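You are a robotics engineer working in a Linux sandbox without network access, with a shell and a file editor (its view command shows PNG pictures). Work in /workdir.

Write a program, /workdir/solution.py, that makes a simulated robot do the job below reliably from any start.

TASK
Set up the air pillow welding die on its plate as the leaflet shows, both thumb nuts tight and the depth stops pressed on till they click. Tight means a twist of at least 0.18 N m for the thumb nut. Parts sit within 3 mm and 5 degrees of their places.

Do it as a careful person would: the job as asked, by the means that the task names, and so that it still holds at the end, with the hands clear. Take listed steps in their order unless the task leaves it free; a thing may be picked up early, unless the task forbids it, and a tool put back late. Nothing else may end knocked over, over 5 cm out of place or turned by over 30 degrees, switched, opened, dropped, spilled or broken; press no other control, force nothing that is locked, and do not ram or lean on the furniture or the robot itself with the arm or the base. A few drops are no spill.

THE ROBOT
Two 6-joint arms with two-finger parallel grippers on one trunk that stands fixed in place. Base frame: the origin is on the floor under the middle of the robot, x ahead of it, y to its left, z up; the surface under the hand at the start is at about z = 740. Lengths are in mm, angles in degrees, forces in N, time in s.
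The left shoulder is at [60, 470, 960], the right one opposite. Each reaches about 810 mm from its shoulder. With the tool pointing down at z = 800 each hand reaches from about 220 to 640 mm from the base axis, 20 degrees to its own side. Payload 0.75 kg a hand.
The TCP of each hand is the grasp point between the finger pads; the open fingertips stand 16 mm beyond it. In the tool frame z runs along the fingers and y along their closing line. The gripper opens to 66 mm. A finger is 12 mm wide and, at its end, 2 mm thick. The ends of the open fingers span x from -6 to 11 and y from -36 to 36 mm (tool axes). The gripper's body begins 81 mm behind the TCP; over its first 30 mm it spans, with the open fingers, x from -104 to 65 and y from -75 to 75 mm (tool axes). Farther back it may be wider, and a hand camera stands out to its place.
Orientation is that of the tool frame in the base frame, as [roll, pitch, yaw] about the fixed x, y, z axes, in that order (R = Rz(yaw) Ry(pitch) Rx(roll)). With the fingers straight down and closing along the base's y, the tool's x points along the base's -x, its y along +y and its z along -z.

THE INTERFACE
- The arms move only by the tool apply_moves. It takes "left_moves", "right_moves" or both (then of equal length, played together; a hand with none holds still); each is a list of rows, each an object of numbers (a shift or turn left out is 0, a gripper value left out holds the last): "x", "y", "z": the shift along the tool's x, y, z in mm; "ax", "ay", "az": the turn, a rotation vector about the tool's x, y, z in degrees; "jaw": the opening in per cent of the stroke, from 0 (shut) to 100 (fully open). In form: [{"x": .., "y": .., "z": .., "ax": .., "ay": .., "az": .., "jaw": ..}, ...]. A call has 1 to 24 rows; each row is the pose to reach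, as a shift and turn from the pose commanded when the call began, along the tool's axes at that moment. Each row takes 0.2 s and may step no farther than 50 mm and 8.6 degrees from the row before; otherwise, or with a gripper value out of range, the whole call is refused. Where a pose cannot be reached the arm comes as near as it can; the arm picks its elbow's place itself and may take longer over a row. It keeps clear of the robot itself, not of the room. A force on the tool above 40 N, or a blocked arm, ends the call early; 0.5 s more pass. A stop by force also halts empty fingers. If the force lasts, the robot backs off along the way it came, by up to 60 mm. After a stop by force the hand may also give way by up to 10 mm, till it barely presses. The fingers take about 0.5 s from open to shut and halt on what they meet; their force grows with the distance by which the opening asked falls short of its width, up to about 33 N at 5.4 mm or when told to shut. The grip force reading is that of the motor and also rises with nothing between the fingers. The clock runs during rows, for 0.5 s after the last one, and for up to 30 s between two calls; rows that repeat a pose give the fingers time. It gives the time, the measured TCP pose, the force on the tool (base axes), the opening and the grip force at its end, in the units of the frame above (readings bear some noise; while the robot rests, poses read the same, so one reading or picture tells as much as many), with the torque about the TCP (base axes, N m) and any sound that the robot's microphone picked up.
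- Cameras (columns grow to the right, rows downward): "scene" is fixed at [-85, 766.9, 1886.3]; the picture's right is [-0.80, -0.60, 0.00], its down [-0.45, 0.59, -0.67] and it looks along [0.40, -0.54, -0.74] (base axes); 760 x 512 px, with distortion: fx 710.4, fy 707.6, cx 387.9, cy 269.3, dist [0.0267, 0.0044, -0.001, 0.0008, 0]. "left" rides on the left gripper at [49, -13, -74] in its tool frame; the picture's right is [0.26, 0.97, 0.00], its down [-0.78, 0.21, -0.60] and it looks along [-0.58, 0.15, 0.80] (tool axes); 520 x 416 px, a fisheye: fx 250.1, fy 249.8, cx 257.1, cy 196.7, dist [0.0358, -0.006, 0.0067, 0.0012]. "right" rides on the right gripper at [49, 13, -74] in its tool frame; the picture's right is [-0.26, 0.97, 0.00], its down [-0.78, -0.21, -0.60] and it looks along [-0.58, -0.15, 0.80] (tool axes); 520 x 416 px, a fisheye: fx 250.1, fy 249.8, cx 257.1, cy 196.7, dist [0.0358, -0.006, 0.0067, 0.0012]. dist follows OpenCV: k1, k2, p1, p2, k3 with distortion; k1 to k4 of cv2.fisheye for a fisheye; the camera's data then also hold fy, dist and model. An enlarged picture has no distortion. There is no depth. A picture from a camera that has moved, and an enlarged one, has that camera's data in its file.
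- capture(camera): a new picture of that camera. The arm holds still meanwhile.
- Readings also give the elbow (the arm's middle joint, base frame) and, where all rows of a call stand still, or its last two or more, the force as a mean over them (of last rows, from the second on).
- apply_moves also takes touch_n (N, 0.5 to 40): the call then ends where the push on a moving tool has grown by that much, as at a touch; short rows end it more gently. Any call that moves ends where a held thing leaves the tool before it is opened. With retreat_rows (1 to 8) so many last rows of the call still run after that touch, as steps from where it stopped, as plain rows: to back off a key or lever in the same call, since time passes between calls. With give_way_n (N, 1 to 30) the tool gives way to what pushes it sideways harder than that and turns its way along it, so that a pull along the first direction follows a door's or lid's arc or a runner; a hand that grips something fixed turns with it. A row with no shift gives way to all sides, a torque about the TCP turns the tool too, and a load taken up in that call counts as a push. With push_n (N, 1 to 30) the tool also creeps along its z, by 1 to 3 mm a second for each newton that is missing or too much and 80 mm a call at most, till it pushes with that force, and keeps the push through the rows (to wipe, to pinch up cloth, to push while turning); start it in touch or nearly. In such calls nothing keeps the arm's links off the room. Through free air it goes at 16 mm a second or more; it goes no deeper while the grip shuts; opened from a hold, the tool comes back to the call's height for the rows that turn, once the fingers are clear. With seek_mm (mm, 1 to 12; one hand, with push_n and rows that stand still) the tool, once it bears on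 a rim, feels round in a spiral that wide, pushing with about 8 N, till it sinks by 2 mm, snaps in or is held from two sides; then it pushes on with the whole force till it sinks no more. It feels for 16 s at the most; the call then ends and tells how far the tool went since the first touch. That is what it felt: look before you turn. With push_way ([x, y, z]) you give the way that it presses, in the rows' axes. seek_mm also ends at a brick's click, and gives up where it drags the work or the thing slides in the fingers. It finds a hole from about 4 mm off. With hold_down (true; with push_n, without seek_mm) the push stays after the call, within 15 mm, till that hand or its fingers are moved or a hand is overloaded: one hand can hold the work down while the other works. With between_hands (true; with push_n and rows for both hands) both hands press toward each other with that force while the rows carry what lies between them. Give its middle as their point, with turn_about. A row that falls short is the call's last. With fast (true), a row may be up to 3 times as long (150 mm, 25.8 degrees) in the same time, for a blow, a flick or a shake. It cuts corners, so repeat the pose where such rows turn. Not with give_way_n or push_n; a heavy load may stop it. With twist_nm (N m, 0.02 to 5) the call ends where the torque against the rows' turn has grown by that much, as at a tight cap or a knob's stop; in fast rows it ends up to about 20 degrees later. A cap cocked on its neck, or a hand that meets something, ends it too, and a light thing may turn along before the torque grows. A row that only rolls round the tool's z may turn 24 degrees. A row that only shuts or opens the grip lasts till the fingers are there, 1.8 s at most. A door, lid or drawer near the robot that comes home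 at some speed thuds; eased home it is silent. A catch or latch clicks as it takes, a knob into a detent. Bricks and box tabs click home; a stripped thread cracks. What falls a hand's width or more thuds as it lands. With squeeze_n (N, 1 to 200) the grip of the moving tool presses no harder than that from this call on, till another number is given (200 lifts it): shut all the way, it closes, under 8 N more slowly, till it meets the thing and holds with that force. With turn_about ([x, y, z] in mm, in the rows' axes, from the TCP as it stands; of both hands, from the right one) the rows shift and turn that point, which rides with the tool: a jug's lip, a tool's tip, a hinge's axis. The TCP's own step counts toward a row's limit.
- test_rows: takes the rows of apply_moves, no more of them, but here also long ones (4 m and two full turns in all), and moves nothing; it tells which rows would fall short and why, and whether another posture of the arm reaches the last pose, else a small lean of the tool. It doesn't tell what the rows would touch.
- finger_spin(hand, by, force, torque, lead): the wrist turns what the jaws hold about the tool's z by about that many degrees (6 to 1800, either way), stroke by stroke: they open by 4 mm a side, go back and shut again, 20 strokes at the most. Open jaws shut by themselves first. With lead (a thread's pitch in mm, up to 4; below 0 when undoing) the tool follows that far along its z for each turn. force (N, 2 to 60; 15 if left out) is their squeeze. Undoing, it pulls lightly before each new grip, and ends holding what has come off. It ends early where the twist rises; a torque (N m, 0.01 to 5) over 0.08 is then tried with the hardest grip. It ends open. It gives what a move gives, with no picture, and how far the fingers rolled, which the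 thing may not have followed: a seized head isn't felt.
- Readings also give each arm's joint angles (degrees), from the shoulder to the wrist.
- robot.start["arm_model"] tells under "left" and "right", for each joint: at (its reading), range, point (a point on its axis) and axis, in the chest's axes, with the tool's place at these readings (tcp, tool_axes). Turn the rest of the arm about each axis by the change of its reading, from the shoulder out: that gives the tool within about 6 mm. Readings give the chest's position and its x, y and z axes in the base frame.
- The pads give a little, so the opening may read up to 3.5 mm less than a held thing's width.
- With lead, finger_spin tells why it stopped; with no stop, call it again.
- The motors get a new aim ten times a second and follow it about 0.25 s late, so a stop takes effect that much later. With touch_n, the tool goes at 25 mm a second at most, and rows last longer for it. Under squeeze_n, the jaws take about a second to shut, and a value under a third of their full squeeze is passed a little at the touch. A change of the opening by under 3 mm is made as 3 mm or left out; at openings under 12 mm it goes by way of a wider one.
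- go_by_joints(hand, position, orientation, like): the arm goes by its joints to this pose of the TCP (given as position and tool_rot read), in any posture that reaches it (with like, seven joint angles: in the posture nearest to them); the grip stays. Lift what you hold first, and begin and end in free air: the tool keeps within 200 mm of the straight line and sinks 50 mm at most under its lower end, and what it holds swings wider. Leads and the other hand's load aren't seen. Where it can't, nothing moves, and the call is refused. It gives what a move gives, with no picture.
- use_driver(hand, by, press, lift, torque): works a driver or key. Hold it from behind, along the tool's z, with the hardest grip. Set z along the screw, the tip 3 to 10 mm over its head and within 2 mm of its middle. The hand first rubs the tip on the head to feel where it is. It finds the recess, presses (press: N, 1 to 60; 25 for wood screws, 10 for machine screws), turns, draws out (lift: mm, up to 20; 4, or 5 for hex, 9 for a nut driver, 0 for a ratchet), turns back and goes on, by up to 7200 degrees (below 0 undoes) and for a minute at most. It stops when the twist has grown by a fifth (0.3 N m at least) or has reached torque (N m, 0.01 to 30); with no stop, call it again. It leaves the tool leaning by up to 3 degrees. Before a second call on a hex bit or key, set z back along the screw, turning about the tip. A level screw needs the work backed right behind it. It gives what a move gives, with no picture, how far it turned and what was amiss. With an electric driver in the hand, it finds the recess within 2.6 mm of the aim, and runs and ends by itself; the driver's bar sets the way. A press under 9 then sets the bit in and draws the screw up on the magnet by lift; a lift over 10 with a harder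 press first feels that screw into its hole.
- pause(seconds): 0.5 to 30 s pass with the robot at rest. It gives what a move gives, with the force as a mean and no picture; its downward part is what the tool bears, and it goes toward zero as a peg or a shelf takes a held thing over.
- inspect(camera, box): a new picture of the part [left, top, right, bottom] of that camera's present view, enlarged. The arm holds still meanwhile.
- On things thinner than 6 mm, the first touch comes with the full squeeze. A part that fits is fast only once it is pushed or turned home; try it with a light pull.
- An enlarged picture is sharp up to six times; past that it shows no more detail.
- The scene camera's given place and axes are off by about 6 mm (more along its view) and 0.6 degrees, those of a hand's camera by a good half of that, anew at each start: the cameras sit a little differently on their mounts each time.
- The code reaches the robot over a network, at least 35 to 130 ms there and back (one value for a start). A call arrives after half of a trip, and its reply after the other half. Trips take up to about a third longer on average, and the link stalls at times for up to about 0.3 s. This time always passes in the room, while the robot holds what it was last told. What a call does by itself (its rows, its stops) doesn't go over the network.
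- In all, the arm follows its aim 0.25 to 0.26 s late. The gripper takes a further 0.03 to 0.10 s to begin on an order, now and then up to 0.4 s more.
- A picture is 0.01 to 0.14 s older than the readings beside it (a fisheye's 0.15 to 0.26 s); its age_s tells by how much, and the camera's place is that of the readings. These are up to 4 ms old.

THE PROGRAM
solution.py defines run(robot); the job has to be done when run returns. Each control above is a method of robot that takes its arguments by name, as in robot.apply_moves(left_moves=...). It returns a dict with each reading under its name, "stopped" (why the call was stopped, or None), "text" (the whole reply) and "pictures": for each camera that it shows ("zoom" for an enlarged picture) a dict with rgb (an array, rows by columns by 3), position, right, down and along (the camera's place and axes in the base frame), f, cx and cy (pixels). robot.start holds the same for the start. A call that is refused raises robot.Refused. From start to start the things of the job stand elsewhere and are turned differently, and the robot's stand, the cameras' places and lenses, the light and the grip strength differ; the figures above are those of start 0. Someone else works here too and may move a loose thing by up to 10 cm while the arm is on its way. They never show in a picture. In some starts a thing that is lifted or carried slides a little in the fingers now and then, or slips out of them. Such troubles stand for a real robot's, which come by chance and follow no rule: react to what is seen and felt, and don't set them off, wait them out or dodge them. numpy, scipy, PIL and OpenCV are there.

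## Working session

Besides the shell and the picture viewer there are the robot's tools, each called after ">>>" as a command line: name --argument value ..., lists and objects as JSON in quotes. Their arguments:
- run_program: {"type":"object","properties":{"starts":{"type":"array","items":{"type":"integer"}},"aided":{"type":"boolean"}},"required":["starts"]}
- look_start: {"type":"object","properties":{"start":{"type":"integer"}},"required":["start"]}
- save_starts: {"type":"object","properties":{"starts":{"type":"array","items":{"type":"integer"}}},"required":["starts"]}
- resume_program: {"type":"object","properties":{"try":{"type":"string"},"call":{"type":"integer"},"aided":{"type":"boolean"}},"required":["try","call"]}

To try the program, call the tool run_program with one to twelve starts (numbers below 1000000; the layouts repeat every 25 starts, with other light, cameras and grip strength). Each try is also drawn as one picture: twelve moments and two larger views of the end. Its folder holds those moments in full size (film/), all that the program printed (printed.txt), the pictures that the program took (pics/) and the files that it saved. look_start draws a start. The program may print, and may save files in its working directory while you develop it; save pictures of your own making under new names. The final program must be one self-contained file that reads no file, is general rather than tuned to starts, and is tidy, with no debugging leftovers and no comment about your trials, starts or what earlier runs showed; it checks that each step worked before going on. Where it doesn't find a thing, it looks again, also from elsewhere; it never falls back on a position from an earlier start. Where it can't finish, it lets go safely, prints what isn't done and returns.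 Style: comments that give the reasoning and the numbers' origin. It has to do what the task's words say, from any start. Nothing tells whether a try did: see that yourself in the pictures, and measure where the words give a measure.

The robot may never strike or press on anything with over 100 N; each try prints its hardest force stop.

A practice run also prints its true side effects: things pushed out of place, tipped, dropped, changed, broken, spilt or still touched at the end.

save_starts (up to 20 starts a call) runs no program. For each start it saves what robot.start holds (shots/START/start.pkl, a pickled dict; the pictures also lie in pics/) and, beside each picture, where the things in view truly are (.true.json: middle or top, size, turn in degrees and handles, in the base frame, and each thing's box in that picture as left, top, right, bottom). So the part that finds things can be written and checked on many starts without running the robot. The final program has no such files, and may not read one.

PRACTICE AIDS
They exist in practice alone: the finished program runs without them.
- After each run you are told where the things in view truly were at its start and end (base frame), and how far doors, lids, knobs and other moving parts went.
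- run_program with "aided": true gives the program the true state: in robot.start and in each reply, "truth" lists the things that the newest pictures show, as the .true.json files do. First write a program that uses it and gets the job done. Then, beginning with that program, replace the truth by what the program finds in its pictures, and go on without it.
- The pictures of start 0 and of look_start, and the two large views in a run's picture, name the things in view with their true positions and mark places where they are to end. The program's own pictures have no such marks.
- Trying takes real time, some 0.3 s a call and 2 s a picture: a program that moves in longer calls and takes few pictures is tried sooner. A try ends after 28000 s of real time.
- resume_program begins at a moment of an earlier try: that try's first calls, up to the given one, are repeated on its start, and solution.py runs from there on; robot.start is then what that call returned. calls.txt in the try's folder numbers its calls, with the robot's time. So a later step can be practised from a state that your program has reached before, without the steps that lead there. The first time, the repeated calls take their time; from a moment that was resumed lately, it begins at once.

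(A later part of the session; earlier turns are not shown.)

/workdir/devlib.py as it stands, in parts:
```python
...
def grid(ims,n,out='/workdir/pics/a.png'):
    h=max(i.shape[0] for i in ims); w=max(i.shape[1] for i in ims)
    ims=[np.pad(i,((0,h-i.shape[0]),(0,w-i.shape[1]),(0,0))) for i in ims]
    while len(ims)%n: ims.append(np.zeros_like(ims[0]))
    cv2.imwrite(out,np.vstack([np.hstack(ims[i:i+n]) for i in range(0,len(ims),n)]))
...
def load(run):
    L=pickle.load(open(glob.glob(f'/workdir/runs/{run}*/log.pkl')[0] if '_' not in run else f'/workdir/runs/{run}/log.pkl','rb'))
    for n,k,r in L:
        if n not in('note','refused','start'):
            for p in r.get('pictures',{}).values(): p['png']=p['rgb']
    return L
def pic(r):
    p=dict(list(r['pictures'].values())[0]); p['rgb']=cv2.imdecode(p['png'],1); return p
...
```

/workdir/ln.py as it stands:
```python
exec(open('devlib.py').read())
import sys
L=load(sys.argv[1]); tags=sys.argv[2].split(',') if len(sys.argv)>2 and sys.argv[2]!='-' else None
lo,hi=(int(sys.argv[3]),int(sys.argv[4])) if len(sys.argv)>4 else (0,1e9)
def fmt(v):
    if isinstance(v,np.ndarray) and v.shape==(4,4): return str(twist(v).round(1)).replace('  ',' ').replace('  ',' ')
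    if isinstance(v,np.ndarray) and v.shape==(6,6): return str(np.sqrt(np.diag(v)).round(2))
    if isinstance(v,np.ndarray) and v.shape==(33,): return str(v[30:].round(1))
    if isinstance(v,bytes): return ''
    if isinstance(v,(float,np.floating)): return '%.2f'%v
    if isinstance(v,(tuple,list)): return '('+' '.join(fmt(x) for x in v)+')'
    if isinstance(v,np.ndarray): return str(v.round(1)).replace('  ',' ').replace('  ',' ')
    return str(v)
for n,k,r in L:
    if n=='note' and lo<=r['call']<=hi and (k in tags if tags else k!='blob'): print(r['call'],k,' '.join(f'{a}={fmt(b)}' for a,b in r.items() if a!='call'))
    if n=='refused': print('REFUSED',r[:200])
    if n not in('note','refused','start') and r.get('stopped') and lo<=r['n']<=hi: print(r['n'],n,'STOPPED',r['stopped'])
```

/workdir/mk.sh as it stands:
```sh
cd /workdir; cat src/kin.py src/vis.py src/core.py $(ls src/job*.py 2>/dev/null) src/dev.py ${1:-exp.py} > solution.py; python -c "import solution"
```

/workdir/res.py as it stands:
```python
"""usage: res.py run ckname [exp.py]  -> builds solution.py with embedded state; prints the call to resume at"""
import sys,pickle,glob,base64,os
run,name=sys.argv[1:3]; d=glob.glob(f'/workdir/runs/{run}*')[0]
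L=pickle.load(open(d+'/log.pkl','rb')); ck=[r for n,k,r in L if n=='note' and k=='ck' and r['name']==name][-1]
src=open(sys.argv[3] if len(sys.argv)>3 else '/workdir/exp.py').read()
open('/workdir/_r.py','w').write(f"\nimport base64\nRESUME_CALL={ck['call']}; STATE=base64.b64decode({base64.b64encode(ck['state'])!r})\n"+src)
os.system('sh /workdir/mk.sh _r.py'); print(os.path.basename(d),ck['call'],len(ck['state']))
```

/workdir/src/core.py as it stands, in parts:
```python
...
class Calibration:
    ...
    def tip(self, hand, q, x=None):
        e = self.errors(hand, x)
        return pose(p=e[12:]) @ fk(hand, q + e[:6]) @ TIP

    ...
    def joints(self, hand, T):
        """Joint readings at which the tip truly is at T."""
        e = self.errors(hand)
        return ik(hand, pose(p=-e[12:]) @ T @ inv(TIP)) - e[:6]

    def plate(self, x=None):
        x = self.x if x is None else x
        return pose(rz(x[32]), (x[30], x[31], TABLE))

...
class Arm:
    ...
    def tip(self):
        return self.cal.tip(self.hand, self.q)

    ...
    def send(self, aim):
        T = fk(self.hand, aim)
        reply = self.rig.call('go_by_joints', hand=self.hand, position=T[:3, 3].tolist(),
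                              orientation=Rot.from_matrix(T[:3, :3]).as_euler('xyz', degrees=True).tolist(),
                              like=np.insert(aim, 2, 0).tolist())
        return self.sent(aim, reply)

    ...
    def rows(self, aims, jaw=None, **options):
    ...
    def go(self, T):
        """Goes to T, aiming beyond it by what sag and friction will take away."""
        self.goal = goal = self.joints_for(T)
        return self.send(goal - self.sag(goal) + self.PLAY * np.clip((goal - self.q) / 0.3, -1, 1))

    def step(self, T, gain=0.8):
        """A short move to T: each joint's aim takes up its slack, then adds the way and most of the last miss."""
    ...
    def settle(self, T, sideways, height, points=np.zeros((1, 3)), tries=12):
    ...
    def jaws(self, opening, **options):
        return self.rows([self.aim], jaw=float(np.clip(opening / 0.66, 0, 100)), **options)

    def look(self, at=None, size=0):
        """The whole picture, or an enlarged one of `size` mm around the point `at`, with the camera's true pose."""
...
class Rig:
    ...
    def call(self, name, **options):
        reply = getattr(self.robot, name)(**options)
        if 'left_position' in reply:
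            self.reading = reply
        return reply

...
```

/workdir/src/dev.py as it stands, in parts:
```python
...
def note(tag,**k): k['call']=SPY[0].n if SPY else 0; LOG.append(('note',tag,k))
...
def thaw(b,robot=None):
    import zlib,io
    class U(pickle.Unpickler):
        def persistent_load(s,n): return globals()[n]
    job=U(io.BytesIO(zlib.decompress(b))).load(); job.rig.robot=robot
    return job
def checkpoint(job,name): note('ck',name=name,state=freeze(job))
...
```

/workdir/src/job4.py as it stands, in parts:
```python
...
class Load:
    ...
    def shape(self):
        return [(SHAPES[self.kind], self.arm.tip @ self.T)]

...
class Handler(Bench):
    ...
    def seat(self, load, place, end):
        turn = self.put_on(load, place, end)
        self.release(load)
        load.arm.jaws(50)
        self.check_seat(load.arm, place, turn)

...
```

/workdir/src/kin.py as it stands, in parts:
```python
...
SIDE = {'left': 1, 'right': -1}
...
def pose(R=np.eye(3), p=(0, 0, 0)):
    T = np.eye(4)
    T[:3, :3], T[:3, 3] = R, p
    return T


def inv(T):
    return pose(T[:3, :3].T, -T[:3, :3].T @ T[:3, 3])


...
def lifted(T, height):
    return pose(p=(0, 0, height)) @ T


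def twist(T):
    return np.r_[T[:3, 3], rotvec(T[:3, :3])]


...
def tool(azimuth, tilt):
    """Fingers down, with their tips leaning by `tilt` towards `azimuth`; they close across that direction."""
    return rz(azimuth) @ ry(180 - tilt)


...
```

```bash
cd /workdir; python ln.py 024 plan,load,lined,lower,seat,shut,ck | cut -c1-200
```

```text
877 plan kind=bar cost=2.52 hand=right tilt=-8 relay=False
888 shut width=19.10 held=[ 0.3 0. 3.7 -0.1 172.2 -0.1] tip=[ 451.8 -271.5 743.2 32.8 -169.2 2.1]
892 load kind=bar d=[-0.1 0.1 0.4 -0.4 -0.5 -0. ] share=0.88 count=371 cov=[0.22 0.08 0.45 0.65 0.27 0.07] width=19.10
899 load kind=bar d=[ 0.4 0.1 0.2 -0.2 -0.2 -0.1] share=0.81 count=342 cov=[0.36 0.09 0.5  0.68 0.32 0.07] width=19.10
913 lined d=[ 0.2 0.1 0.2 0.2 -0.2 0.2]
915 lower p=[ 1.2 -0.4 27.2 15.3 -0.3 0.3] high=3.23 force=(2.00 0.40 3.10)
917 lower p=[-1. -3.3 22.7 14.7 0.1 -0.1] high=-1.30 force=(-1.90 -6.40 1.80)
919 lower p=[-0.5 -1. 19.5 15.1 -0. 0. ] high=0.48 force=(-6.00 -9.30 1.50)
921 lower p=[-0.7 0.5 17.7 14.6 0.3 -0.1] high=-0.82 force=(-6.70 -13.50 2.00)
923 lower p=[-0.3 0.4 17.5 4.7 0.2 -0. ] high=-0.05 force=(-4.20 -8.50 1.10)
925 lower p=[-0.8 -0. 13.7 -0. 0.1 -0.2] high=-0.28 force=(-8.90 -18.80 0.90)
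927 lower p=[-1.1 -1.1 9.1 0.2 -0.1 0.1] high=-0.95 force=(9.70 21.20 -5.10)
929 lower p=[-0.6 0.7 9.1 0.6 -0.2 0.1] high=3.10 force=(-4.20 -5.60 3.20)
931 lower p=[ 0.1 0.8 7.6 -0.3 0. -0.1] high=2.59 force=(-10.40 -22.10 5.20)
933 lower p=[ 0.3 0.8 6.3 -0.2 -0.2 0. ] high=7.30 force=(3.20 6.80 12.80)
935 lower p=[ 0.3 0.8 6.2 -0. -0.2 0. ] high=7.23 force=(2.10 5.80 14.00)
940 load kind=bar d=[ 0.7 0. 0.4 -0.2 -0.7 -0.1] share=0.81 count=342 cov=[0.37 0.09 0.53 0.68 0.32 0.08] width=19.10
944 lined d=[-0.5 0.4 0.1 -0.2 0. -0.2]
946 lower p=[ 1.1 -0.2 27.4 15.5 -0.4 0.1] high=3.38 force=(-2.20 -6.20 2.20)
948 lower p=[ 0.5 -1. 26.3 15.3 -0.1 0.3] high=2.25 force=(-0.10 1.30 3.60)
950 lower p=[ 0.6 0.1 21. 15.5 -0.2 0.3] high=1.99 force=(1.40 1.90 4.50)
952 lower p=[-0.9 0.6 15.6 14.5 0.3 -0.1] high=-2.92 force=(-6.50 -12.90 1.30)
954 lower p=[-0.8 -0.6 14.1 4.3 0.2 -0.1] high=-3.37 force=(-6.90 -16.00 1.00)
956 lower p=[-1.1 -1. 11.4 -0.5 0.2 -0.2] high=-2.60 force=(-7.60 -15.90 1.30)
958 lower p=[-1.2 -1. 7.2 0.2 -0.1 0.1] high=-2.82 force=(10.50 23.80 -5.90)
960 lower p=[-0.7 0.6 7.3 0.6 -0.2 0.1] high=1.33 force=(-4.00 -4.90 1.90)
962 lower p=[-0.8 0.9 4.6 -0.2 0.1 0. ] high=-0.36 force=(-10.50 -21.30 3.80)
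964 lower p=[-0.6 0.6 3.3 -0.2 -0. -0.2] high=4.33 force=(-2.70 -6.00 10.40)
966 lower p=[-0.1 0.5 -0.9 -0.1 -0. -0.1] high=0.15 force=(4.20 10.60 8.70)
974 seat kind=bar error=[-1.1 -0.8 0.4 0.1 0.3 -0.1] share=0.98 count=384
974 ck name=p12 state=
974 plan kind=bar cost=1.27 hand=right tilt=8 relay=False
986 shut width=19.10 held=[ 0.5 0.  3.3 0.3 -172.  0. ] tip=[ 526.4 -331. 743. -1. 171.8 -0.1]
990 load kind=bar d=[-0.1 0.1 0.4 -0.4 -0.1 0.1] share=0.89 count=401 cov=[0.35 0.08 0.43 0.59 0.24 0.06] width=19.10
997 load kind=bar d=[-0.4 0.3 0.8 0.2 -0. 0.1] share=0.84 count=376 cov=[0.3  0.08 0.37 0.58 0.24 0.07] width=19.10
1001 lined d=[-0.1 0. 0.1 -0.1 0.1 -0.1]
1003 lower p=[ 0.6 -0.6 26.4 15.3 -0.5 0.4] high=2.42 force=(0.20 -2.90 4.10)
1005 lower p=[-0.9 -0.5 18. 15.2 0.1 -0. ] high=-0.95 force=(-4.20 -3.90 2.70)
1007 lower p=[-0.2 0.5 16.4 15. 0.2 -0.4] high=-2.09 force=(-4.60 -8.80 2.50)
1009 lower p=[-1. 0.7 15.7 5. 0.5 -0.2] high=-1.77 force=(-5.70 -10.40 1.90)
1011 lower p=[-0.7 0.5 12.8 -0. 0. -0.3] high=-1.24 force=(-5.70 -8.90 1.80)
1013 lower p=[-1.1 -1.1 9.5 0.2 -0.1 0.1] high=-0.52 force=(7.80 11.70 -5.30)
1015 lower p=[ 0.5 0.4 8.5 0.6 -0.4 0.2] high=2.49 force=(-3.60 -5.00 3.80)
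1017 lower p=[ 0.3 0.3 3.6 -0.4 0.2 -0.4] high=-1.35 force=(-1.10 -3.80 2.30)
1019 lower p=[ 0.6 0.3 0.2 -0.2 0.1 -0.3] high=1.16 force=(-0.60 1.30 7.30)
1027 seat kind=bar error=[ 0.7 0.5 0.3 -0.4 -0. -0. ] share=0.96 count=367
1027 ck name=p13 state=
1027 plan kind=nut cost=3.91 hand=left tilt=16 relay=True
1038 shut width=24.00 held=[ 1.3 0.  4.8 -0.2 -163.8 0.2] tip=[678.3 345.6 744.9 19.3 162.6 -3. ]
1042 load kind=nut d=[ 1. 0.4 -0.4 -0.1 0.1 -0. ] share=0.56 count=132 cov=[0.6  0.18 0.58 0.71 0.71 2.81] width=24.00
1046 lower p=[-1. -0. 4.2 0.2 0.2 -0.2] high=-1.77 force=(-10.90 2.10 2.90)
1048 lower p=[ 0.1 -0.5 0.2 0. 0. -0. ] high=0.71 force=(-7.90 1.40 2.90)
1053 plan kind=nut cost=0.50 hand=left tilt=0 relay=False
1063 shut width=23.80 held=[ -3.6 0.  3.1 -0.3 -180. -0.4] tip=[ 619.3 382.3 742.8 -140.6 -112.2 0.1]
1067 load kind=nut d=[ 0. 0.3 -0.1 -0.2 -0.4 -0.2] share=0.54 count=140 cov=[0.39 0.17 0.58 0.65 0.62 2.74] width=23.80
1067 ck name=nuthand state=
1074 load kind=nut d=[-1.2 0.2 -1.3 -0.2 0. -0.8] share=0.56 count=139 cov=[0.38 0.17 0.63 0.7  0.69 2.71] width=23.80
1076 lined d=[ 0.1 -0.8 -0.5 0.1 -0.1 0. ]
1078 lower p=[ 0.3 0.7 10.7 -12.3 -8.8 -0.1] high=1.72 force=(-3.80 6.80 3.70)
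1080 lower p=[ 0.8 0.1 10.7 -11.9 -8.5 -0.1] high=2.22 force=(-7.70 11.30 7.50)
1082 lower p=[ 1.1 -0.7 10.3 -3.7 -2.8 0. ] high=2.79 force=(-6.30 11.00 6.20)
1084 lower p=[ 1.6 -0.1 9.2 0.2 -0.1 0.1] high=4.17 force=(-6.10 8.80 4.90)
1084 ck name=nuton state=
```

View /workdir/runs/024_start1/film.png

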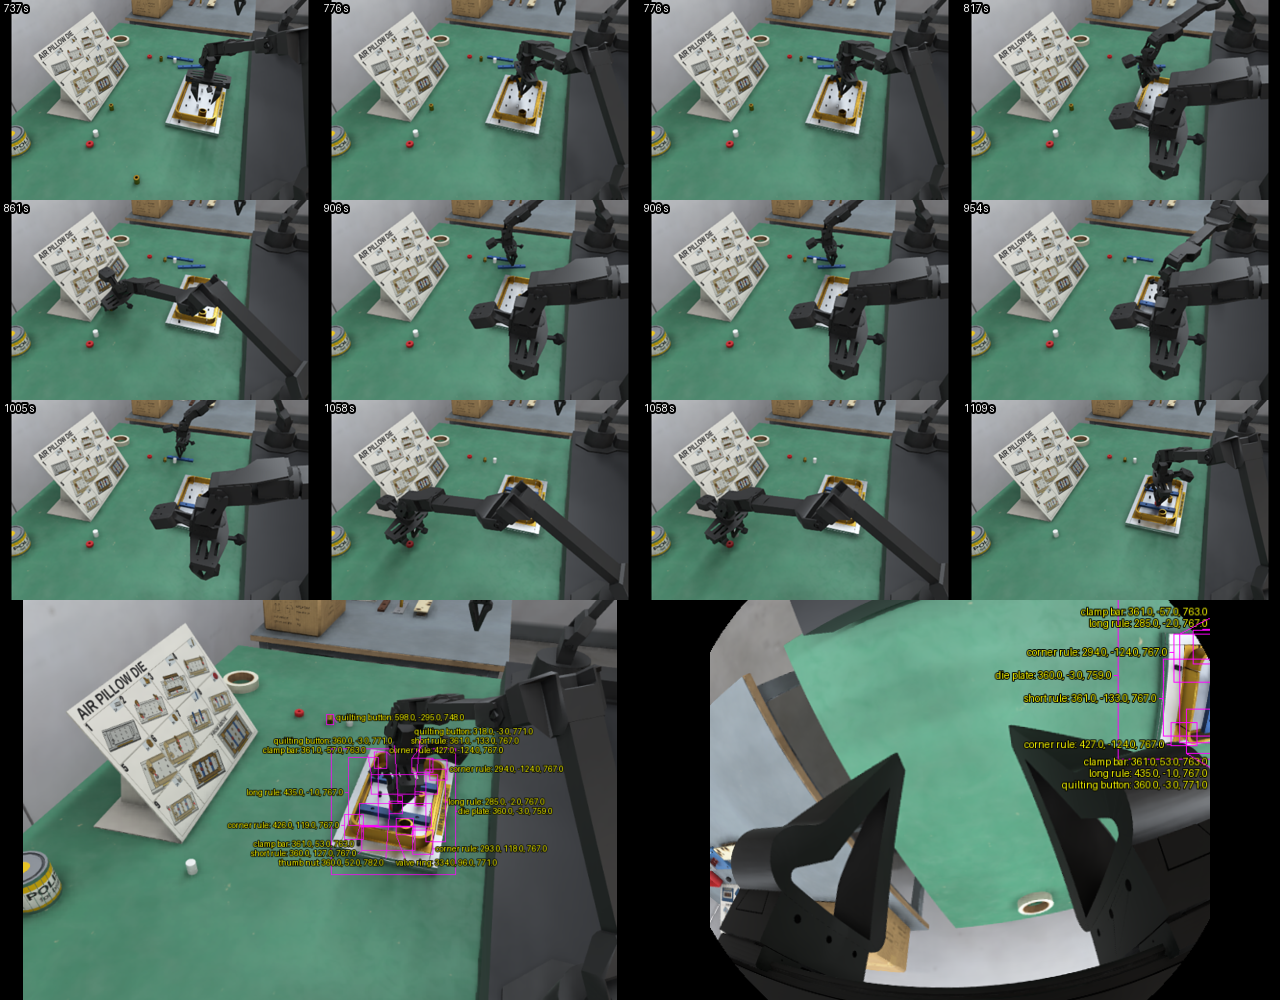

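```bash
cd /workdir && for r in 020 021 024; do echo $r; sed -n '715,733p;783,792p' runs/${r}_start1/calls.txt | tr '\n' ';'; echo; done; head -3 runs/024_start1/calls.txt; cat runs/024_start1/printed.txt
```

```text
020
715 737.0 s apply_moves;716 737.5 s capture;717 737.6 s inspect;718 741.2 s go_by_joints;719 742.2 s apply_moves;720 742.7 s capture;721 743.8 s apply_moves;722 744.8 s go_by_joints;723 745.6 s go_by_joints;724 746.7 s pause;725 747.6 s go_by_joints;726 748.8 s pause;727 749.8 s apply_moves;728 750.9 s go_by_joints;729 752.0 s pause;730 752.4 s capture;731 752.6 s inspect;732 754.6 s go_by_joints;
021
715 736.5 s apply_moves;716 737.0 s capture;717 737.2 s inspect;718 740.6 s go_by_joints;719 741.6 s apply_moves;720 742.1 s capture;721 743.2 s apply_moves;722 744.1 s go_by_joints;723 745.0 s go_by_joints;724 746.1 s pause;725 747.0 s go_by_joints;726 748.1 s pause;727 749.2 s apply_moves;728 750.2 s go_by_joints;729 751.5 s pause;730 751.9 s capture;731 752.1 s inspect;732 755.1 s go_by_joints;733 756.3 s pause;783 806.5 s go_by_joints;784 807.6 s pause;785 808.7 s apply_moves;786 809.6 s go_by_joints;787 810.8 s pause;788 811.2 s capture;789 811.4 s inspect;790 813.1 s go_by_joints;791 814.3 s pause;792 814.7 s capture;
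024
715 736.5 s apply_moves;716 737.0 s capture;717 737.2 s inspect;718 740.6 s go_by_joints;719 741.6 s apply_moves;720 742.1 s capture;721 743.2 s apply_moves;722 744.1 s go_by_joints;723 745.0 s go_by_joints;724 746.1 s pause;725 747.0 s go_by_joints;726 748.1 s pause;727 749.2 s apply_moves;728 750.2 s go_by_joints;729 751.5 s pause;730 751.9 s capture;731 752.1 s inspect;732 755.1 s go_by_joints;733 756.3 s pause;783 806.5 s go_by_joints;784 807.6 s pause;785 808.7 s apply_moves;786 809.6 s go_by_joints;787 810.8 s pause;788 811.2 s capture;789 811.4 s inspect;790 812.3 s go_by_joints;791 813.4 s pause;792 813.9 s capture;
1 1.9 s go_by_joints
2 4.1 s go_by_joints
3 4.9 s apply_moves
```

```bash
cd /workdir
cat > exp.py <<'EOF'

def exp(robot):
    b=thaw(STATE,robot); load=b.load; arm=load.arm; seat=b.cal.plate()@b.places[14].T
    def say(r,tag):
        note(tag,p=twist(inv(seat)@arm.tip@load.T),q=arm.q,w=arm.width,text=r['text'].split('chest axes')[0][:0]+' | '.join(l for l in r['text'].split('\n') if not l.startswith(('left_','right_','chest','time_s'))),keys=[k for k in r if not k.startswith(('left','right','chest'))],m=r['left_moment'],f=r['left_wrist_force'])
    say(b.rig.call('pause',seconds=0.5),'before')
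    arm.look()
    for i in range(4):
        r=b.rig.call('finger_spin',hand='left',by=1800 if i else 360,force=15,torque=0.25,lead=1.25); say(r,'spin')
        arm.aim=arm.goal=arm.q
        arm.look(); arm.look(seat[:3,3]+[0,0,10],60)
        checkpoint(b,f's{i}')
EOF
python res.py 024 nuton
```

```text
024_start1 1084 49233
```

>>> resume_program --try "024_start1" --call 1084

```text
start 1: the program ran to its end; ended at 1271 s after 14 calls; force stops 0; side effects: pd plate is still touched; picture: runs/025_start1/film.png
truly, at the start (base frame, mm): die plate middle [555.0, 0.0, 759.0], turned -90.0 degrees; corner rule middle [383.0, 369.0, 757.0], turned -58.0 degrees; corner rule middle [537.0, 356.0, 757.0], turned 14.0 degrees; corner rule middle [446.0, -384.0, 757.0], turned -87.0 degrees; corner rule middle [543.0, -428.0, 757.0], turned 66.0 degrees; long rule middle [571.0, 236.0, 757.0], turned -3.0 degrees; short rule middle [424.0, -213.0, 757.0], turned 1.0 degrees; clamp bar middle [450.0, -274.0, 745.0], turned -69.0 degrees; long rule middle [503.0, 298.0, 757.0], turned -1.0 degrees; short rule middle [612.0, -227.0, 757.0], turned 6.0 degrees; clamp bar middle [525.0, -335.0, 745.0], turned -90.0 degrees; valve ring middle [557.0, 446.0, 753.0], turned -114.0 degrees; quilting button middle [474.0, 426.0, 753.0], turned -88.0 degrees; quilting button middle [695.0, 145.0, 753.0], turned -86.0 degrees; quilting button middle [618.0, -289.0, 753.0], turned -123.0 degrees; thumb nut middle [682.0, 340.0, 747.0], turned -123.0 degrees
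truly, at the end (base frame, mm): die plate middle [360.0, -3.0, 759.0], turned -90.0 degrees; corner rule middle [426.0, 119.0, 767.0], turned 0.0 degrees; corner rule middle [294.0, 118.0, 767.0], turned 90.0 degrees; corner rule middle [427.0, -124.0, 767.0], turned -90.0 degrees; corner rule middle [294.0, -124.0, 767.0], turned -180.0 degrees; long rule middle [285.0, -2.0, 767.0], turned -90.0 degrees; short rule middle [361.0, -133.0, 767.0], turned 0.0 degrees; clamp bar middle [359.0, 52.0, 763.0], turned 89.0 degrees; long rule middle [435.0, -1.0, 767.0], turned 90.0 degrees; short rule middle [360.0, 127.0, 767.0], turned 0.0 degrees; clamp bar middle [361.0, -57.0, 763.0], turned -90.0 degrees; valve ring middle [333.0, 96.0, 771.0], turned 139.0 degrees; quilting button middle [360.0, -3.0, 771.0], turned 54.0 degrees; quilting button middle [318.0, -3.0, 771.0], turned -64.0 degrees; quilting button middle [598.0, -295.0, 748.0], turned 15.0 degrees; thumb nut middle [360.0, 52.0, 782.0], turned 103.0 degrees
```

```bash
cd /workdir; python ln.py 025 before,spin | cut -c1-700; cat > t25.py <<'EOF'
exec(open('devlib.py').read())
L=load(sys.argv[1]); want=None if len(sys.argv)<4 else list(map(int,sys.argv[3].split(',')))
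ims=[]
for n,k,r in L:
    if n in('capture','inspect') and (r['n'] in want if want else sys.argv[2] in(n,'all')):
        im=np.ascontiguousarray(pic(r)['rgb'][:,:,::-1]); im=cv2.resize(im,None,fx=416/im.shape[0],fy=416/im.shape[0]); cv2.putText(im,str(r['n']),(5,20),0,.6,(0,255,255),2); ims.append(im)
grid(ims[-12:],3)
EOF
python t25.py 025 all; tail -14 runs/025_start1/calls.txt
```

```text
1085 before p=[ 1.5 -0.1 6.4 0.2 0.3 -159.9] q=[ 54.8 42.6 76.3 -0.1 58.9 -103.9] w=23.80 text= keys=(stopped text time_s pictures) m=(-0.07 -0.13 -0.06) f=(-4.50 7.50 2.50)
1087 finger_spin STOPPED the grip shut on nothing
1087 spin p=[ 1.3 -1.9 -5.3 -0.5 2.1 -152. ] q=[ 55. 45.1 73.9 -0.1 60.2 -95.9] w=26.20 text=fingers rolled: 50.0 | strokes: 1 | stopped: the grip shut on nothing keys=(stopped text time_s fingers rolled strokes pictures) m=(0.01 0.05 -0.18) f=(-0.40 0.90 3.90)
1090 finger_spin STOPPED the twist at the wrist rose to the torque asked for
1090 spin p=[ -2.9 1.2 -9.8 1.9 -2. 139.1] q=[ 55. 45.1 75. -0.1 60.1 -164.7] w=55.60 text=fingers rolled: 38.0 | strokes: 2 | stopped: the twist at the wrist rose to the torque asked for keys=(stopped text time_s fingers rolled strokes pictures) m=(0.05 0.13 0.14) f=(0.90 -2.00 -0.70)
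1093 finger_spin STOPPED the grip shut on nothing
1093 spin p=[ 3.2 0.7 -14.6 1.5 -3.9 179.9] q=[ 54.7 46.5 73.1 -0.4 60.7 -124. ] w=20.60 text=fingers rolled: 0.0 | strokes: 0 | stopped: the grip shut on nothing keys=(stopped text time_s fingers rolled strokes pictures) m=(-0.15 -0.17 0.04) f=(-3.80 7.20 0.70)
1096 finger_spin STOPPED the force on the tool changed by as much as was asked; the commanded pose is now the measured one
1096 spin p=[ 2.3 -3. -13.9 3. -2.8 128.1] q=[ 54.9 47.6 70.9 -0.5 62.8 -175.6] w=65.50 text=stopped: the force on the tool changed by as much as was asked; the commanded pose is now the measured one | fingers rolled: 8.0 | strokes: 1 keys=(stopped text time_s fingers rolled strokes pictures) m=(-0.20 -0.03 0.02) f=(2.30 -2.20 -0.30)
1085 1109.7 s pause
1086 1110.1 s capture
1087 1157.2 s finger_spin
1088 1157.7 s capture
1089 1157.8 s inspect
1090 1186.6 s finger_spin
1091 1187.1 s capture
1092 1187.2 s inspect
1093 1230.3 s finger_spin
1094 1230.7 s capture
1095 1230.9 s inspect
1096 1270.8 s finger_spin
1097 1271.2 s capture
1098 1271.4 s inspect
```

View /workdir/pics/a.png

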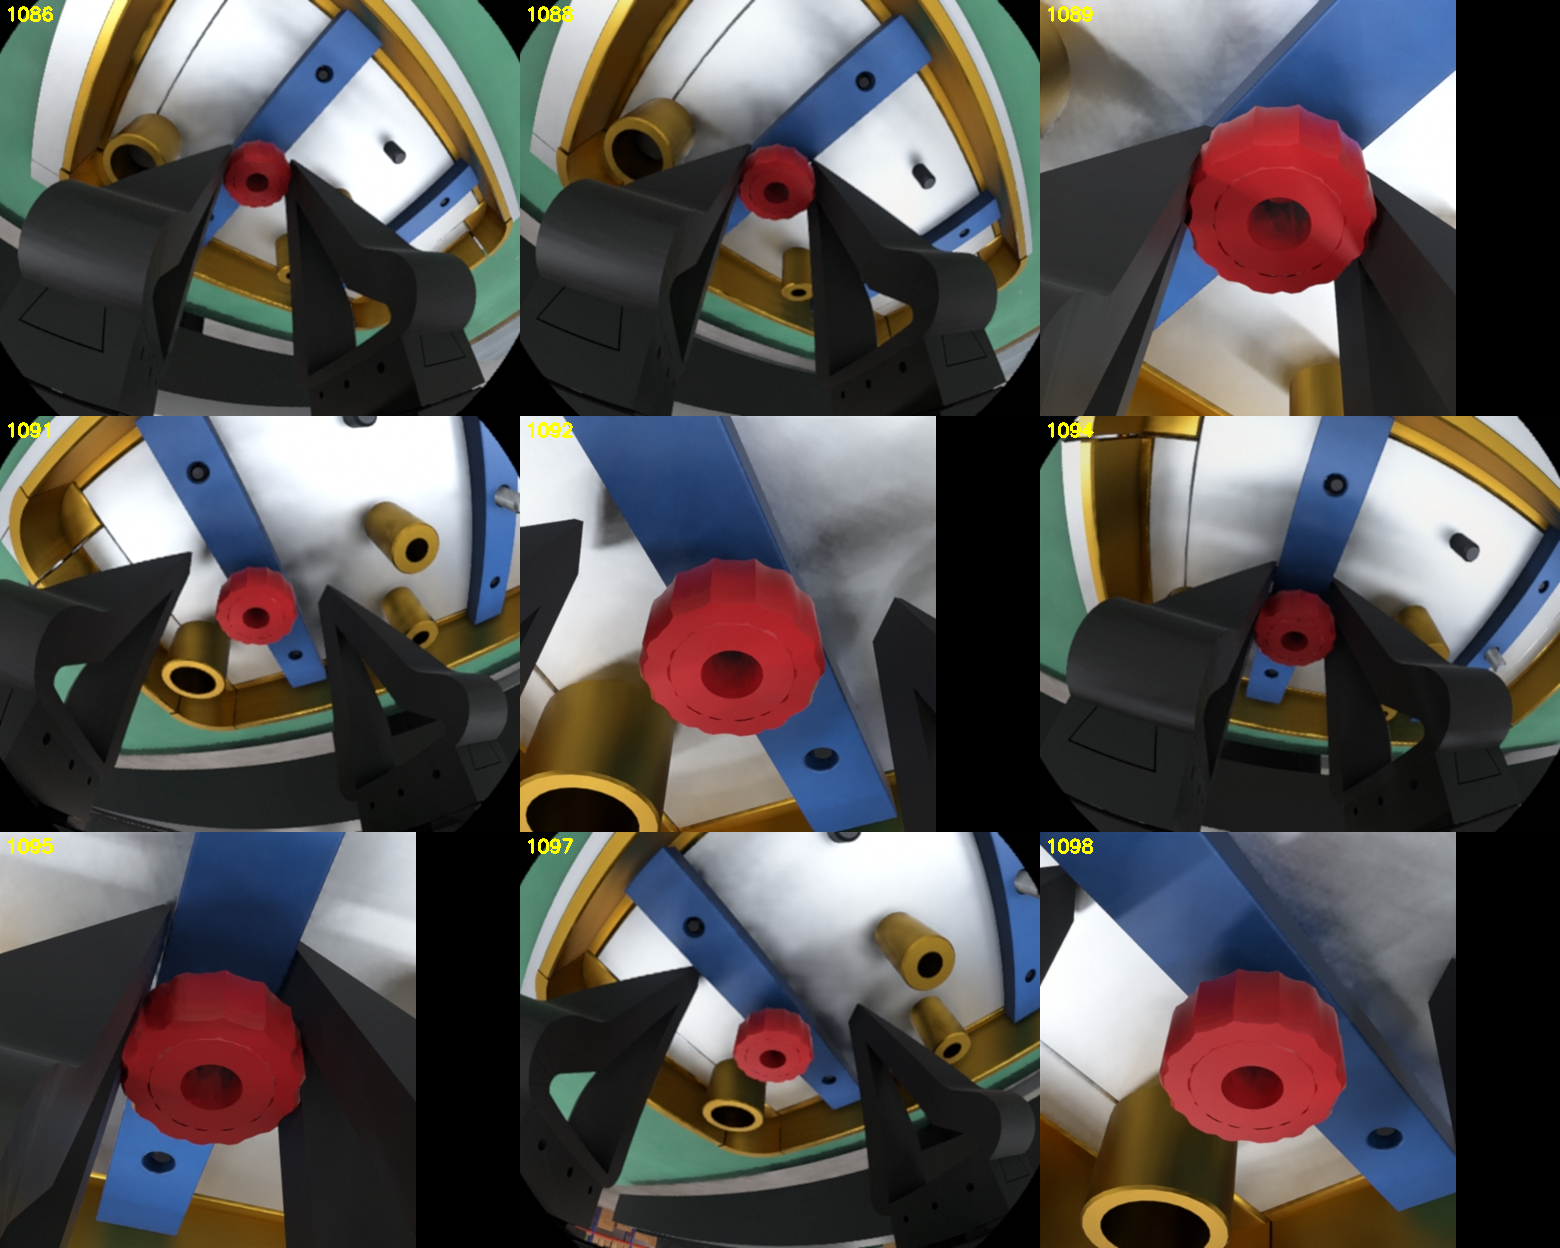

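```bash
cd /workdir && python - <<'EOF'
import pickle
st=pickle.load(open('/workdir/shots/0/start.pkl','rb'))
m=st['arm_model']['left']
print([j['range'] for j in m['joints']] if 'joints' in m else m)
EOF
cat > exp.py <<'EOF'

def roll(arm,spin,pace=23.5,**options):
    turn=spin-arm.aim[5]; n=int(abs(turn)/pace)+1
    arm.goal=np.r_[arm.goal[:5],spin]
    return arm.rows([np.r_[arm.aim[:5],arm.aim[5]+turn*k/n] for k in range(1,n+1)],**options)
def exp(robot):
    b=thaw(STATE,robot); load=b.load; arm=load.arm; seat=b.cal.plate()@b.places[14].T; s=SIDE[arm.hand]
    def say(r,tag):
        note(tag,p=(inv(seat)@arm.tip@pose(p=(-3.6,0,0)))[:3,3],q5=arm.q[5],aim=arm.aim[5],w=arm.width,ff=r['left_finger_force'],text=' | '.join(l for l in r['text'].split('\n') if not l.startswith(('left_','right_','chest','time_s')))[:90],m=r['left_moment'][2],f=r['left_wrist_force'])
    def upright(h,spin):
        q=b.cal.joints(arm.hand,lifted(seat,h)@pose(tool(0,0))@pose(p=(3.6,0,0))); return b.cal.tip(arm.hand,np.r_[q[:5],spin])
    say(b.rig.call('pause',seconds=0.5),'before')
    turned=0
    for i in range(12):
        q0=arm.q[5]; aim=arm.aim.copy(); goal=arm.goal.copy()
        r=roll(arm,-150*s,twist_nm=0.15); say(r,'spin'); turned+=abs(arm.q[5]-q0)
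        if r['stopped']:
            arm.goal=np.r_[goal[:5],arm.q[5]]; say(arm.send(np.r_[aim[:5],arm.q[5]]),'back'); checkpoint(b,'snug'); break
        say(arm.jaws(37),'open')
        say(roll(arm,150*s),'ret')
        T=upright(max(10.5-turned/360*1.25,4),150*s); arm.settle(T,1.0,1.2,tries=3)
        arm.look()
        say(arm.jaws(0,squeeze_n=10),'shut')
    print(turned)
    arm.look()
EOF
python res.py 024 nuton
```

```text
{'at': [39.19, 1.56, 0.0, 91.28, -0.03, 88.32, 38.92], 'range': [[-175.0, 175.0], [-104.0, 70.0], [0.0, 0.0], [2.0, 178.0], [-175.0, 175.0], [-105.0, 126.0], [-175.0, 175.0]], 'point': [[60.0, 470.0, -48.0], [60.0, 470.0, 0.0], [60.0, 470.0, 0.0], [112.5, 427.2, 298.3], [267.3, 301.0, 288.3], [344.7, 237.9, 283.4], [343.1, 239.3, 178.6]], 'axis': [[0.0, 0.0, -1.0], [0.6319, 0.7751, 0.0], [0.0, 0.0, 0.0], [0.6319, 0.7751, 0.0], [-0.7741, 0.6311, 0.0497], [0.6319, 0.7751, 0.0006], [0.0154, -0.0134, 0.9998]], 'slides': [False, False, False, False, False, False, False], 'tcp': [341.7, 240.6, 83.7], 'tool_axes': [[-0.9999, 0.0039, 0.0147], [0.0041, 0.9999, 0.0133], [-0.0146, 0.0133, -0.9998]]}
024_start1 1084 49233
```

>>> resume_program --try "024_start1" --call 1084

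```text
start 1: the program ran to its end; ended at 1228 s after 72 calls; force stops 0; side effects: pd nut0 is still touched; picture: runs/026_start1/film.png
truly, at the start (base frame, mm): die plate middle [555.0, 0.0, 759.0], turned -90.0 degrees; corner rule middle [383.0, 369.0, 757.0], turned -58.0 degrees; corner rule middle [537.0, 356.0, 757.0], turned 14.0 degrees; corner rule middle [446.0, -384.0, 757.0], turned -87.0 degrees; corner rule middle [543.0, -428.0, 757.0], turned 66.0 degrees; long rule middle [571.0, 236.0, 757.0], turned -3.0 degrees; short rule middle [424.0, -213.0, 757.0], turned 1.0 degrees; clamp bar middle [450.0, -274.0, 745.0], turned -69.0 degrees; long rule middle [503.0, 298.0, 757.0], turned -1.0 degrees; short rule middle [612.0, -227.0, 757.0], turned 6.0 degrees; clamp bar middle [525.0, -335.0, 745.0], turned -90.0 degrees; valve ring middle [557.0, 446.0, 753.0], turned -114.0 degrees; quilting button middle [474.0, 426.0, 753.0], turned -88.0 degrees; quilting button middle [695.0, 145.0, 753.0], turned -86.0 degrees; quilting button middle [618.0, -289.0, 753.0], turned -123.0 degrees; thumb nut middle [682.0, 340.0, 747.0], turned -123.0 degrees
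truly, at the end (base frame, mm): die plate middle [360.0, -3.0, 759.0], turned -90.0 degrees; corner rule middle [426.0, 119.0, 767.0], turned 0.0 degrees; corner rule middle [293.0, 118.0, 767.0], turned 90.0 degrees; corner rule middle [427.0, -124.0, 767.0], turned -90.0 degrees; corner rule middle [294.0, -124.0, 767.0], turned -180.0 degrees; long rule middle [285.0, -2.0, 767.0], turned -90.0 degrees; short rule middle [361.0, -133.0, 767.0], turned 0.0 degrees; clamp bar middle [361.0, 53.0, 763.0], turned 90.0 degrees; long rule middle [435.0, -1.0, 767.0], turned 90.0 degrees; short rule middle [360.0, 127.0, 767.0], turned 0.0 degrees; clamp bar middle [361.0, -57.0, 763.0], turned -90.0 degrees; valve ring middle [334.0, 96.0, 771.0], turned 153.0 degrees; quilting button middle [360.0, -3.0, 771.0], turned 55.0 degrees; quilting button middle [318.0, -3.0, 771.0], turned -65.0 degrees; quilting button middle [598.0, -295.0, 748.0], turned 15.0 degrees; thumb nut middle [360.0, 52.0, 775.0], turned 179.0 degrees
2294.6562615213284
```

```bash
cd /workdir; python ln.py 026 before,spin,back,ret,shut | cut -c1-230; python t25.py 026 all
```

```text
1085 before p=[ 0.3 -0.4 10.8] q5=-103.95 aim=-103.91 w=23.80 ff=32.20 text= m=-0.06 f=(-4.50 7.50 2.50)
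1086 spin p=[ 0.3 -0.3 10.6] q5=-149.30 aim=-150.00 w=23.80 ff=32.20 text=left joints allow a turn about the tool's z of: [20.0, -320.0] m=0.04 f=(-0.70 1.90 4.40)
1088 ret p=[-1.7 -2.1 9.1] q5=149.15 aim=150.00 w=36.70 ff=0.10 text=left joints allow a turn about the tool's z of: [320.0, -20.0] m=-0.11 f=(0.30 -1.30 3.10)
1094 shut p=[ 0.4 0.9 11.4] q5=149.94 aim=149.86 w=24.40 ff=8.40 text=left joints allow a turn about the tool's z of: [320.0, -20.0] m=0.02 f=(0.30 -1.00 -1.20)
1095 spin p=[-0. 0. 11.6] q5=-149.11 aim=-150.00 w=24.40 ff=8.40 text=left joints allow a turn about the tool's z of: [20.0, -320.0] m=0.12 f=(3.50 -4.80 0.70)
1097 ret p=[ 0.6 -0.5 12.8] q5=148.98 aim=150.00 w=37.40 ff=0.10 text=left joints allow a turn about the tool's z of: [320.0, -20.0] m=-0.10 f=(3.10 -4.50 -2.80)
1101 shut p=[0.1 2.6 8.4] q5=150.86 aim=150.82 w=24.40 ff=8.70 text=left joints allow a turn about the tool's z of: [320.0, -20.0] m=0.00 f=(-5.60 8.20 1.70)
1102 spin p=[-1.5 0.7 7.3] q5=-149.32 aim=-150.00 w=24.40 ff=9.30 text=left joints allow a turn about the tool's z of: [20.0, -320.0] m=0.10 f=(2.40 -2.70 3.70)
1104 ret p=[-1.5 -0.4 6.9] q5=149.17 aim=150.00 w=37.40 ff=0.00 text=left joints allow a turn about the tool's z of: [320.0, -20.0] m=-0.10 f=(3.00 -3.50 1.10)
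1110 shut p=[ 0.6 -0.4 9.3] q5=149.81 aim=149.83 w=24.20 ff=8.80 text=left joints allow a turn about the tool's z of: [320.0, -20.0] m=0.06 f=(2.60 -3.60 0.20)
1111 spin p=[ 0.6 -0.3 8.8] q5=-149.53 aim=-150.00 w=24.20 ff=9.40 text=left joints allow a turn about the tool's z of: [20.0, -320.0] m=0.07 f=(-0.80 1.30 -1.20)
1113 ret p=[ 2. -1.6 10.5] q5=149.05 aim=150.00 w=37.30 ff=0.10 text=left joints allow a turn about the tool's z of: [320.0, -20.0] m=-0.13 f=(-1.40 -1.10 -3.40)
1119 shut p=[0.3 2.1 5.1] q5=149.82 aim=149.87 w=24.40 ff=8.70 text=left joints allow a turn about the tool's z of: [320.0, -20.0] m=-0.02 f=(1.00 -1.70 3.90)
1120 spin p=[-1.1 0.4 4.5] q5=-149.77 aim=-150.00 w=24.40 ff=9.20 text=left joints allow a turn about the tool's z of: [20.0, -320.0] m=0.09 f=(1.50 -2.00 2.10)
1122 ret p=[-1.2 1.6 3.1] q5=149.21 aim=150.00 w=37.40 ff=0.10 text=left joints allow a turn about the tool's z of: [320.0, -20.0] m=-0.06 f=(3.00 -4.40 -0.50)
1130 shut p=[ 0.8 -1.1 6.9] q5=149.79 aim=150.17 w=24.20 ff=8.80 text=left joints allow a turn about the tool's z of: [320.0, -20.0] m=-0.02 f=(5.30 -7.40 -0.80)
1131 spin p=[ 1.3 -0.5 6.3] q5=-149.61 aim=-150.00 w=24.20 ff=8.90 text=left joints allow a turn about the tool's z of: [20.0, -320.0] m=0.10 f=(1.20 -2.00 -0.90)
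1133 ret p=[0.5 0.1 7. ] q5=149.15 aim=150.00 w=37.30 ff=0.00 text=left joints allow a turn about the tool's z of: [320.0, -20.0] m=-0.06 f=(3.80 -4.80 -3.60)
1137 shut p=[ 0.9 -1.4 5.9] q5=150.65 aim=150.68 w=24.20 ff=9.80 text=left joints allow a turn about the tool's z of: [320.0, -20.0] m=-0.01 f=(-4.80 5.40 1.10)
1138 spin p=[ 1.6 -0.9 5.2] q5=-149.19 aim=-150.00 w=24.20 ff=9.40 text=left joints allow a turn about the tool's z of: [20.0, -320.0] m=0.09 f=(1.80 -0.60 0.30)
1140 ret p=[-0.3 -1.6 4.9] q5=149.17 aim=150.00 w=37.30 ff=0.00 text=left joints allow a turn about the tool's z of: [320.0, -20.0] m=-0.09 f=(-1.20 3.30 1.30)
1144 shut p=[0.7 0.1 3. ] q5=150.56 aim=150.67 w=24.20 ff=8.90 text=left joints allow a turn about the tool's z of: [320.0, -20.0] m=0.02 f=(-0.20 -1.10 1.70)
1145 spin p=[ 0.1 -0.1 2.3] q5=-149.28 aim=-150.00 w=24.20 ff=9.30 text=left joints allow a turn about the tool's z of: [20.0, -320.0] m=0.13 f=(1.50 -3.50 -0.30)
1147 ret p=[0.3 1.1 1.9] q5=149.49 aim=150.00 w=37.30 ff=0.00 text=left joints allow a turn about the tool's z of: [320.0, -20.0] m=-0.03 f=(3.00 -4.30 1.20)
1153 shut p=[ 0.8 -1.3 4.7] q5=149.95 aim=149.84 w=24.20 ff=8.90 text=left joints allow a turn about the tool's z of: [320.0, -20.0] m=0.10 f=(4.80 -5.80 0.50)
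1154 apply_moves STOPPED stopped in row 7 (left hand): the held thing left the tool; the commanded pose is now the measured one
1154 spin p=[-12.1 12.8 5.5] q5=-2.14 aim=-2.14 w=0.00 ff=7.50 text=left joints allow a turn about the tool's z of: [170.0, -170.0] | stopped in row 7 (left h m=-0.02 f=(0.50 -0.50 0.60)
1155 back p=[-11.7 12.6 5.3] q5=-1.79 aim=-2.14 w=0.00 ff=6.40 text= m=0.07 f=(-12.10 17.00 7.50)
```

```bash
cd /workdir && cat > exp.py <<'EOF'

def roll(arm,spin,pace=23.5,**options):
    turn=spin-arm.aim[5]; n=int(abs(turn)/pace)+1
    arm.goal=np.r_[arm.goal[:5],spin]
    return arm.rows([np.r_[arm.aim[:5],arm.aim[5]+turn*k/n] for k in range(1,n+1)],**options)
def exp(robot):
    b=thaw(STATE,robot); load=b.load; arm=load.arm; seat=b.cal.plate()@b.places[14].T; s=SIDE[arm.hand]
    b.rig.reading=robot.start
    def say(r,tag):
        note(tag,p=(inv(seat)@arm.tip@pose(p=(-3.6,0,0)))[:3,3],q5=arm.q[5],lag=arm.q[5]-arm.aim[5],w=arm.width,ff=r['left_finger_force'],text=' | '.join(l for l in r['text'].split('\n') if not l.startswith(('left','right_','chest','time_s')))[:90],m=r['left_moment'][2],f=r['left_wrist_force'])
    def upright(h,spin,e):
        q=b.cal.joints(arm.hand,lifted(seat,h)@pose(tool(0,0))@pose(p=(3.6,0,0))); return b.cal.tip(arm.hand,np.r_[q[:5],spin])@pose(p=(-e,0,0))
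    arm.go(arm.tip); arm.jaws(38); T=upright(5,150,1.5); arm.step(T); arm.settle(T,0.8,1.0,tries=8)
    arm.look(); arm.look(seat[:3,3]+[0,0,7],60)
    say(arm.jaws(0,squeeze_n=200),'shut')
    for a in np.arange(140,-50,-5.):
        roll(arm,a); say(b.rig.call('pause',seconds=0.5),'spin')
        if arm.width<5: break
    arm.look()
EOF
python res.py 026 snug
```

```text
026_start1 1155 49197
```

>>> resume_program --try "026_start1" --call 1153

```text
start 1: the program ran to its end; ended at 1292 s after 70 calls; force stops 0; side effects: none; picture: runs/027_start1/film.png
truly, at the start (base frame, mm): die plate middle [555.0, 0.0, 759.0], turned -90.0 degrees; corner rule middle [383.0, 369.0, 757.0], turned -58.0 degrees; corner rule middle [537.0, 356.0, 757.0], turned 14.0 degrees; corner rule middle [446.0, -384.0, 757.0], turned -87.0 degrees; corner rule middle [543.0, -428.0, 757.0], turned 66.0 degrees; long rule middle [571.0, 236.0, 757.0], turned -3.0 degrees; short rule middle [424.0, -213.0, 757.0], turned 1.0 degrees; clamp bar middle [450.0, -274.0, 745.0], turned -69.0 degrees; long rule middle [503.0, 298.0, 757.0], turned -1.0 degrees; short rule middle [612.0, -227.0, 757.0], turned 6.0 degrees; clamp bar middle [525.0, -335.0, 745.0], turned -90.0 degrees; valve ring middle [557.0, 446.0, 753.0], turned -114.0 degrees; quilting button middle [474.0, 426.0, 753.0], turned -88.0 degrees; quilting button middle [695.0, 145.0, 753.0], turned -86.0 degrees; quilting button middle [618.0, -289.0, 753.0], turned -123.0 degrees; thumb nut middle [682.0, 340.0, 747.0], turned -123.0 degrees
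truly, at the end (base frame, mm): die plate middle [358.0, 0.0, 759.0], turned -89.0 degrees; corner rule middle [424.0, 121.0, 767.0], turned 1.0 degrees; corner rule middle [291.0, 120.0, 767.0], turned 91.0 degrees; corner rule middle [426.0, -121.0, 767.0], turned -89.0 degrees; corner rule middle [293.0, -122.0, 767.0], turned -179.0 degrees; long rule middle [283.0, 0.0, 767.0], turned -89.0 degrees; short rule middle [360.0, -131.0, 767.0], turned 1.0 degrees; clamp bar middle [358.0, 55.0, 763.0], turned 90.0 degrees; long rule middle [433.0, 1.0, 767.0], turned 90.0 degrees; short rule middle [358.0, 129.0, 767.0], turned 1.0 degrees; clamp bar middle [359.0, -55.0, 763.0], turned -90.0 degrees; valve ring middle [332.0, 98.0, 771.0], turned 153.0 degrees; quilting button middle [358.0, -1.0, 771.0], turned 55.0 degrees; quilting button middle [316.0, -1.0, 771.0], turned -64.0 degrees; quilting button middle [598.0, -295.0, 748.0], turned 15.0 degrees; thumb nut middle [358.0, 55.0, 775.0], turned 171.0 degrees
```

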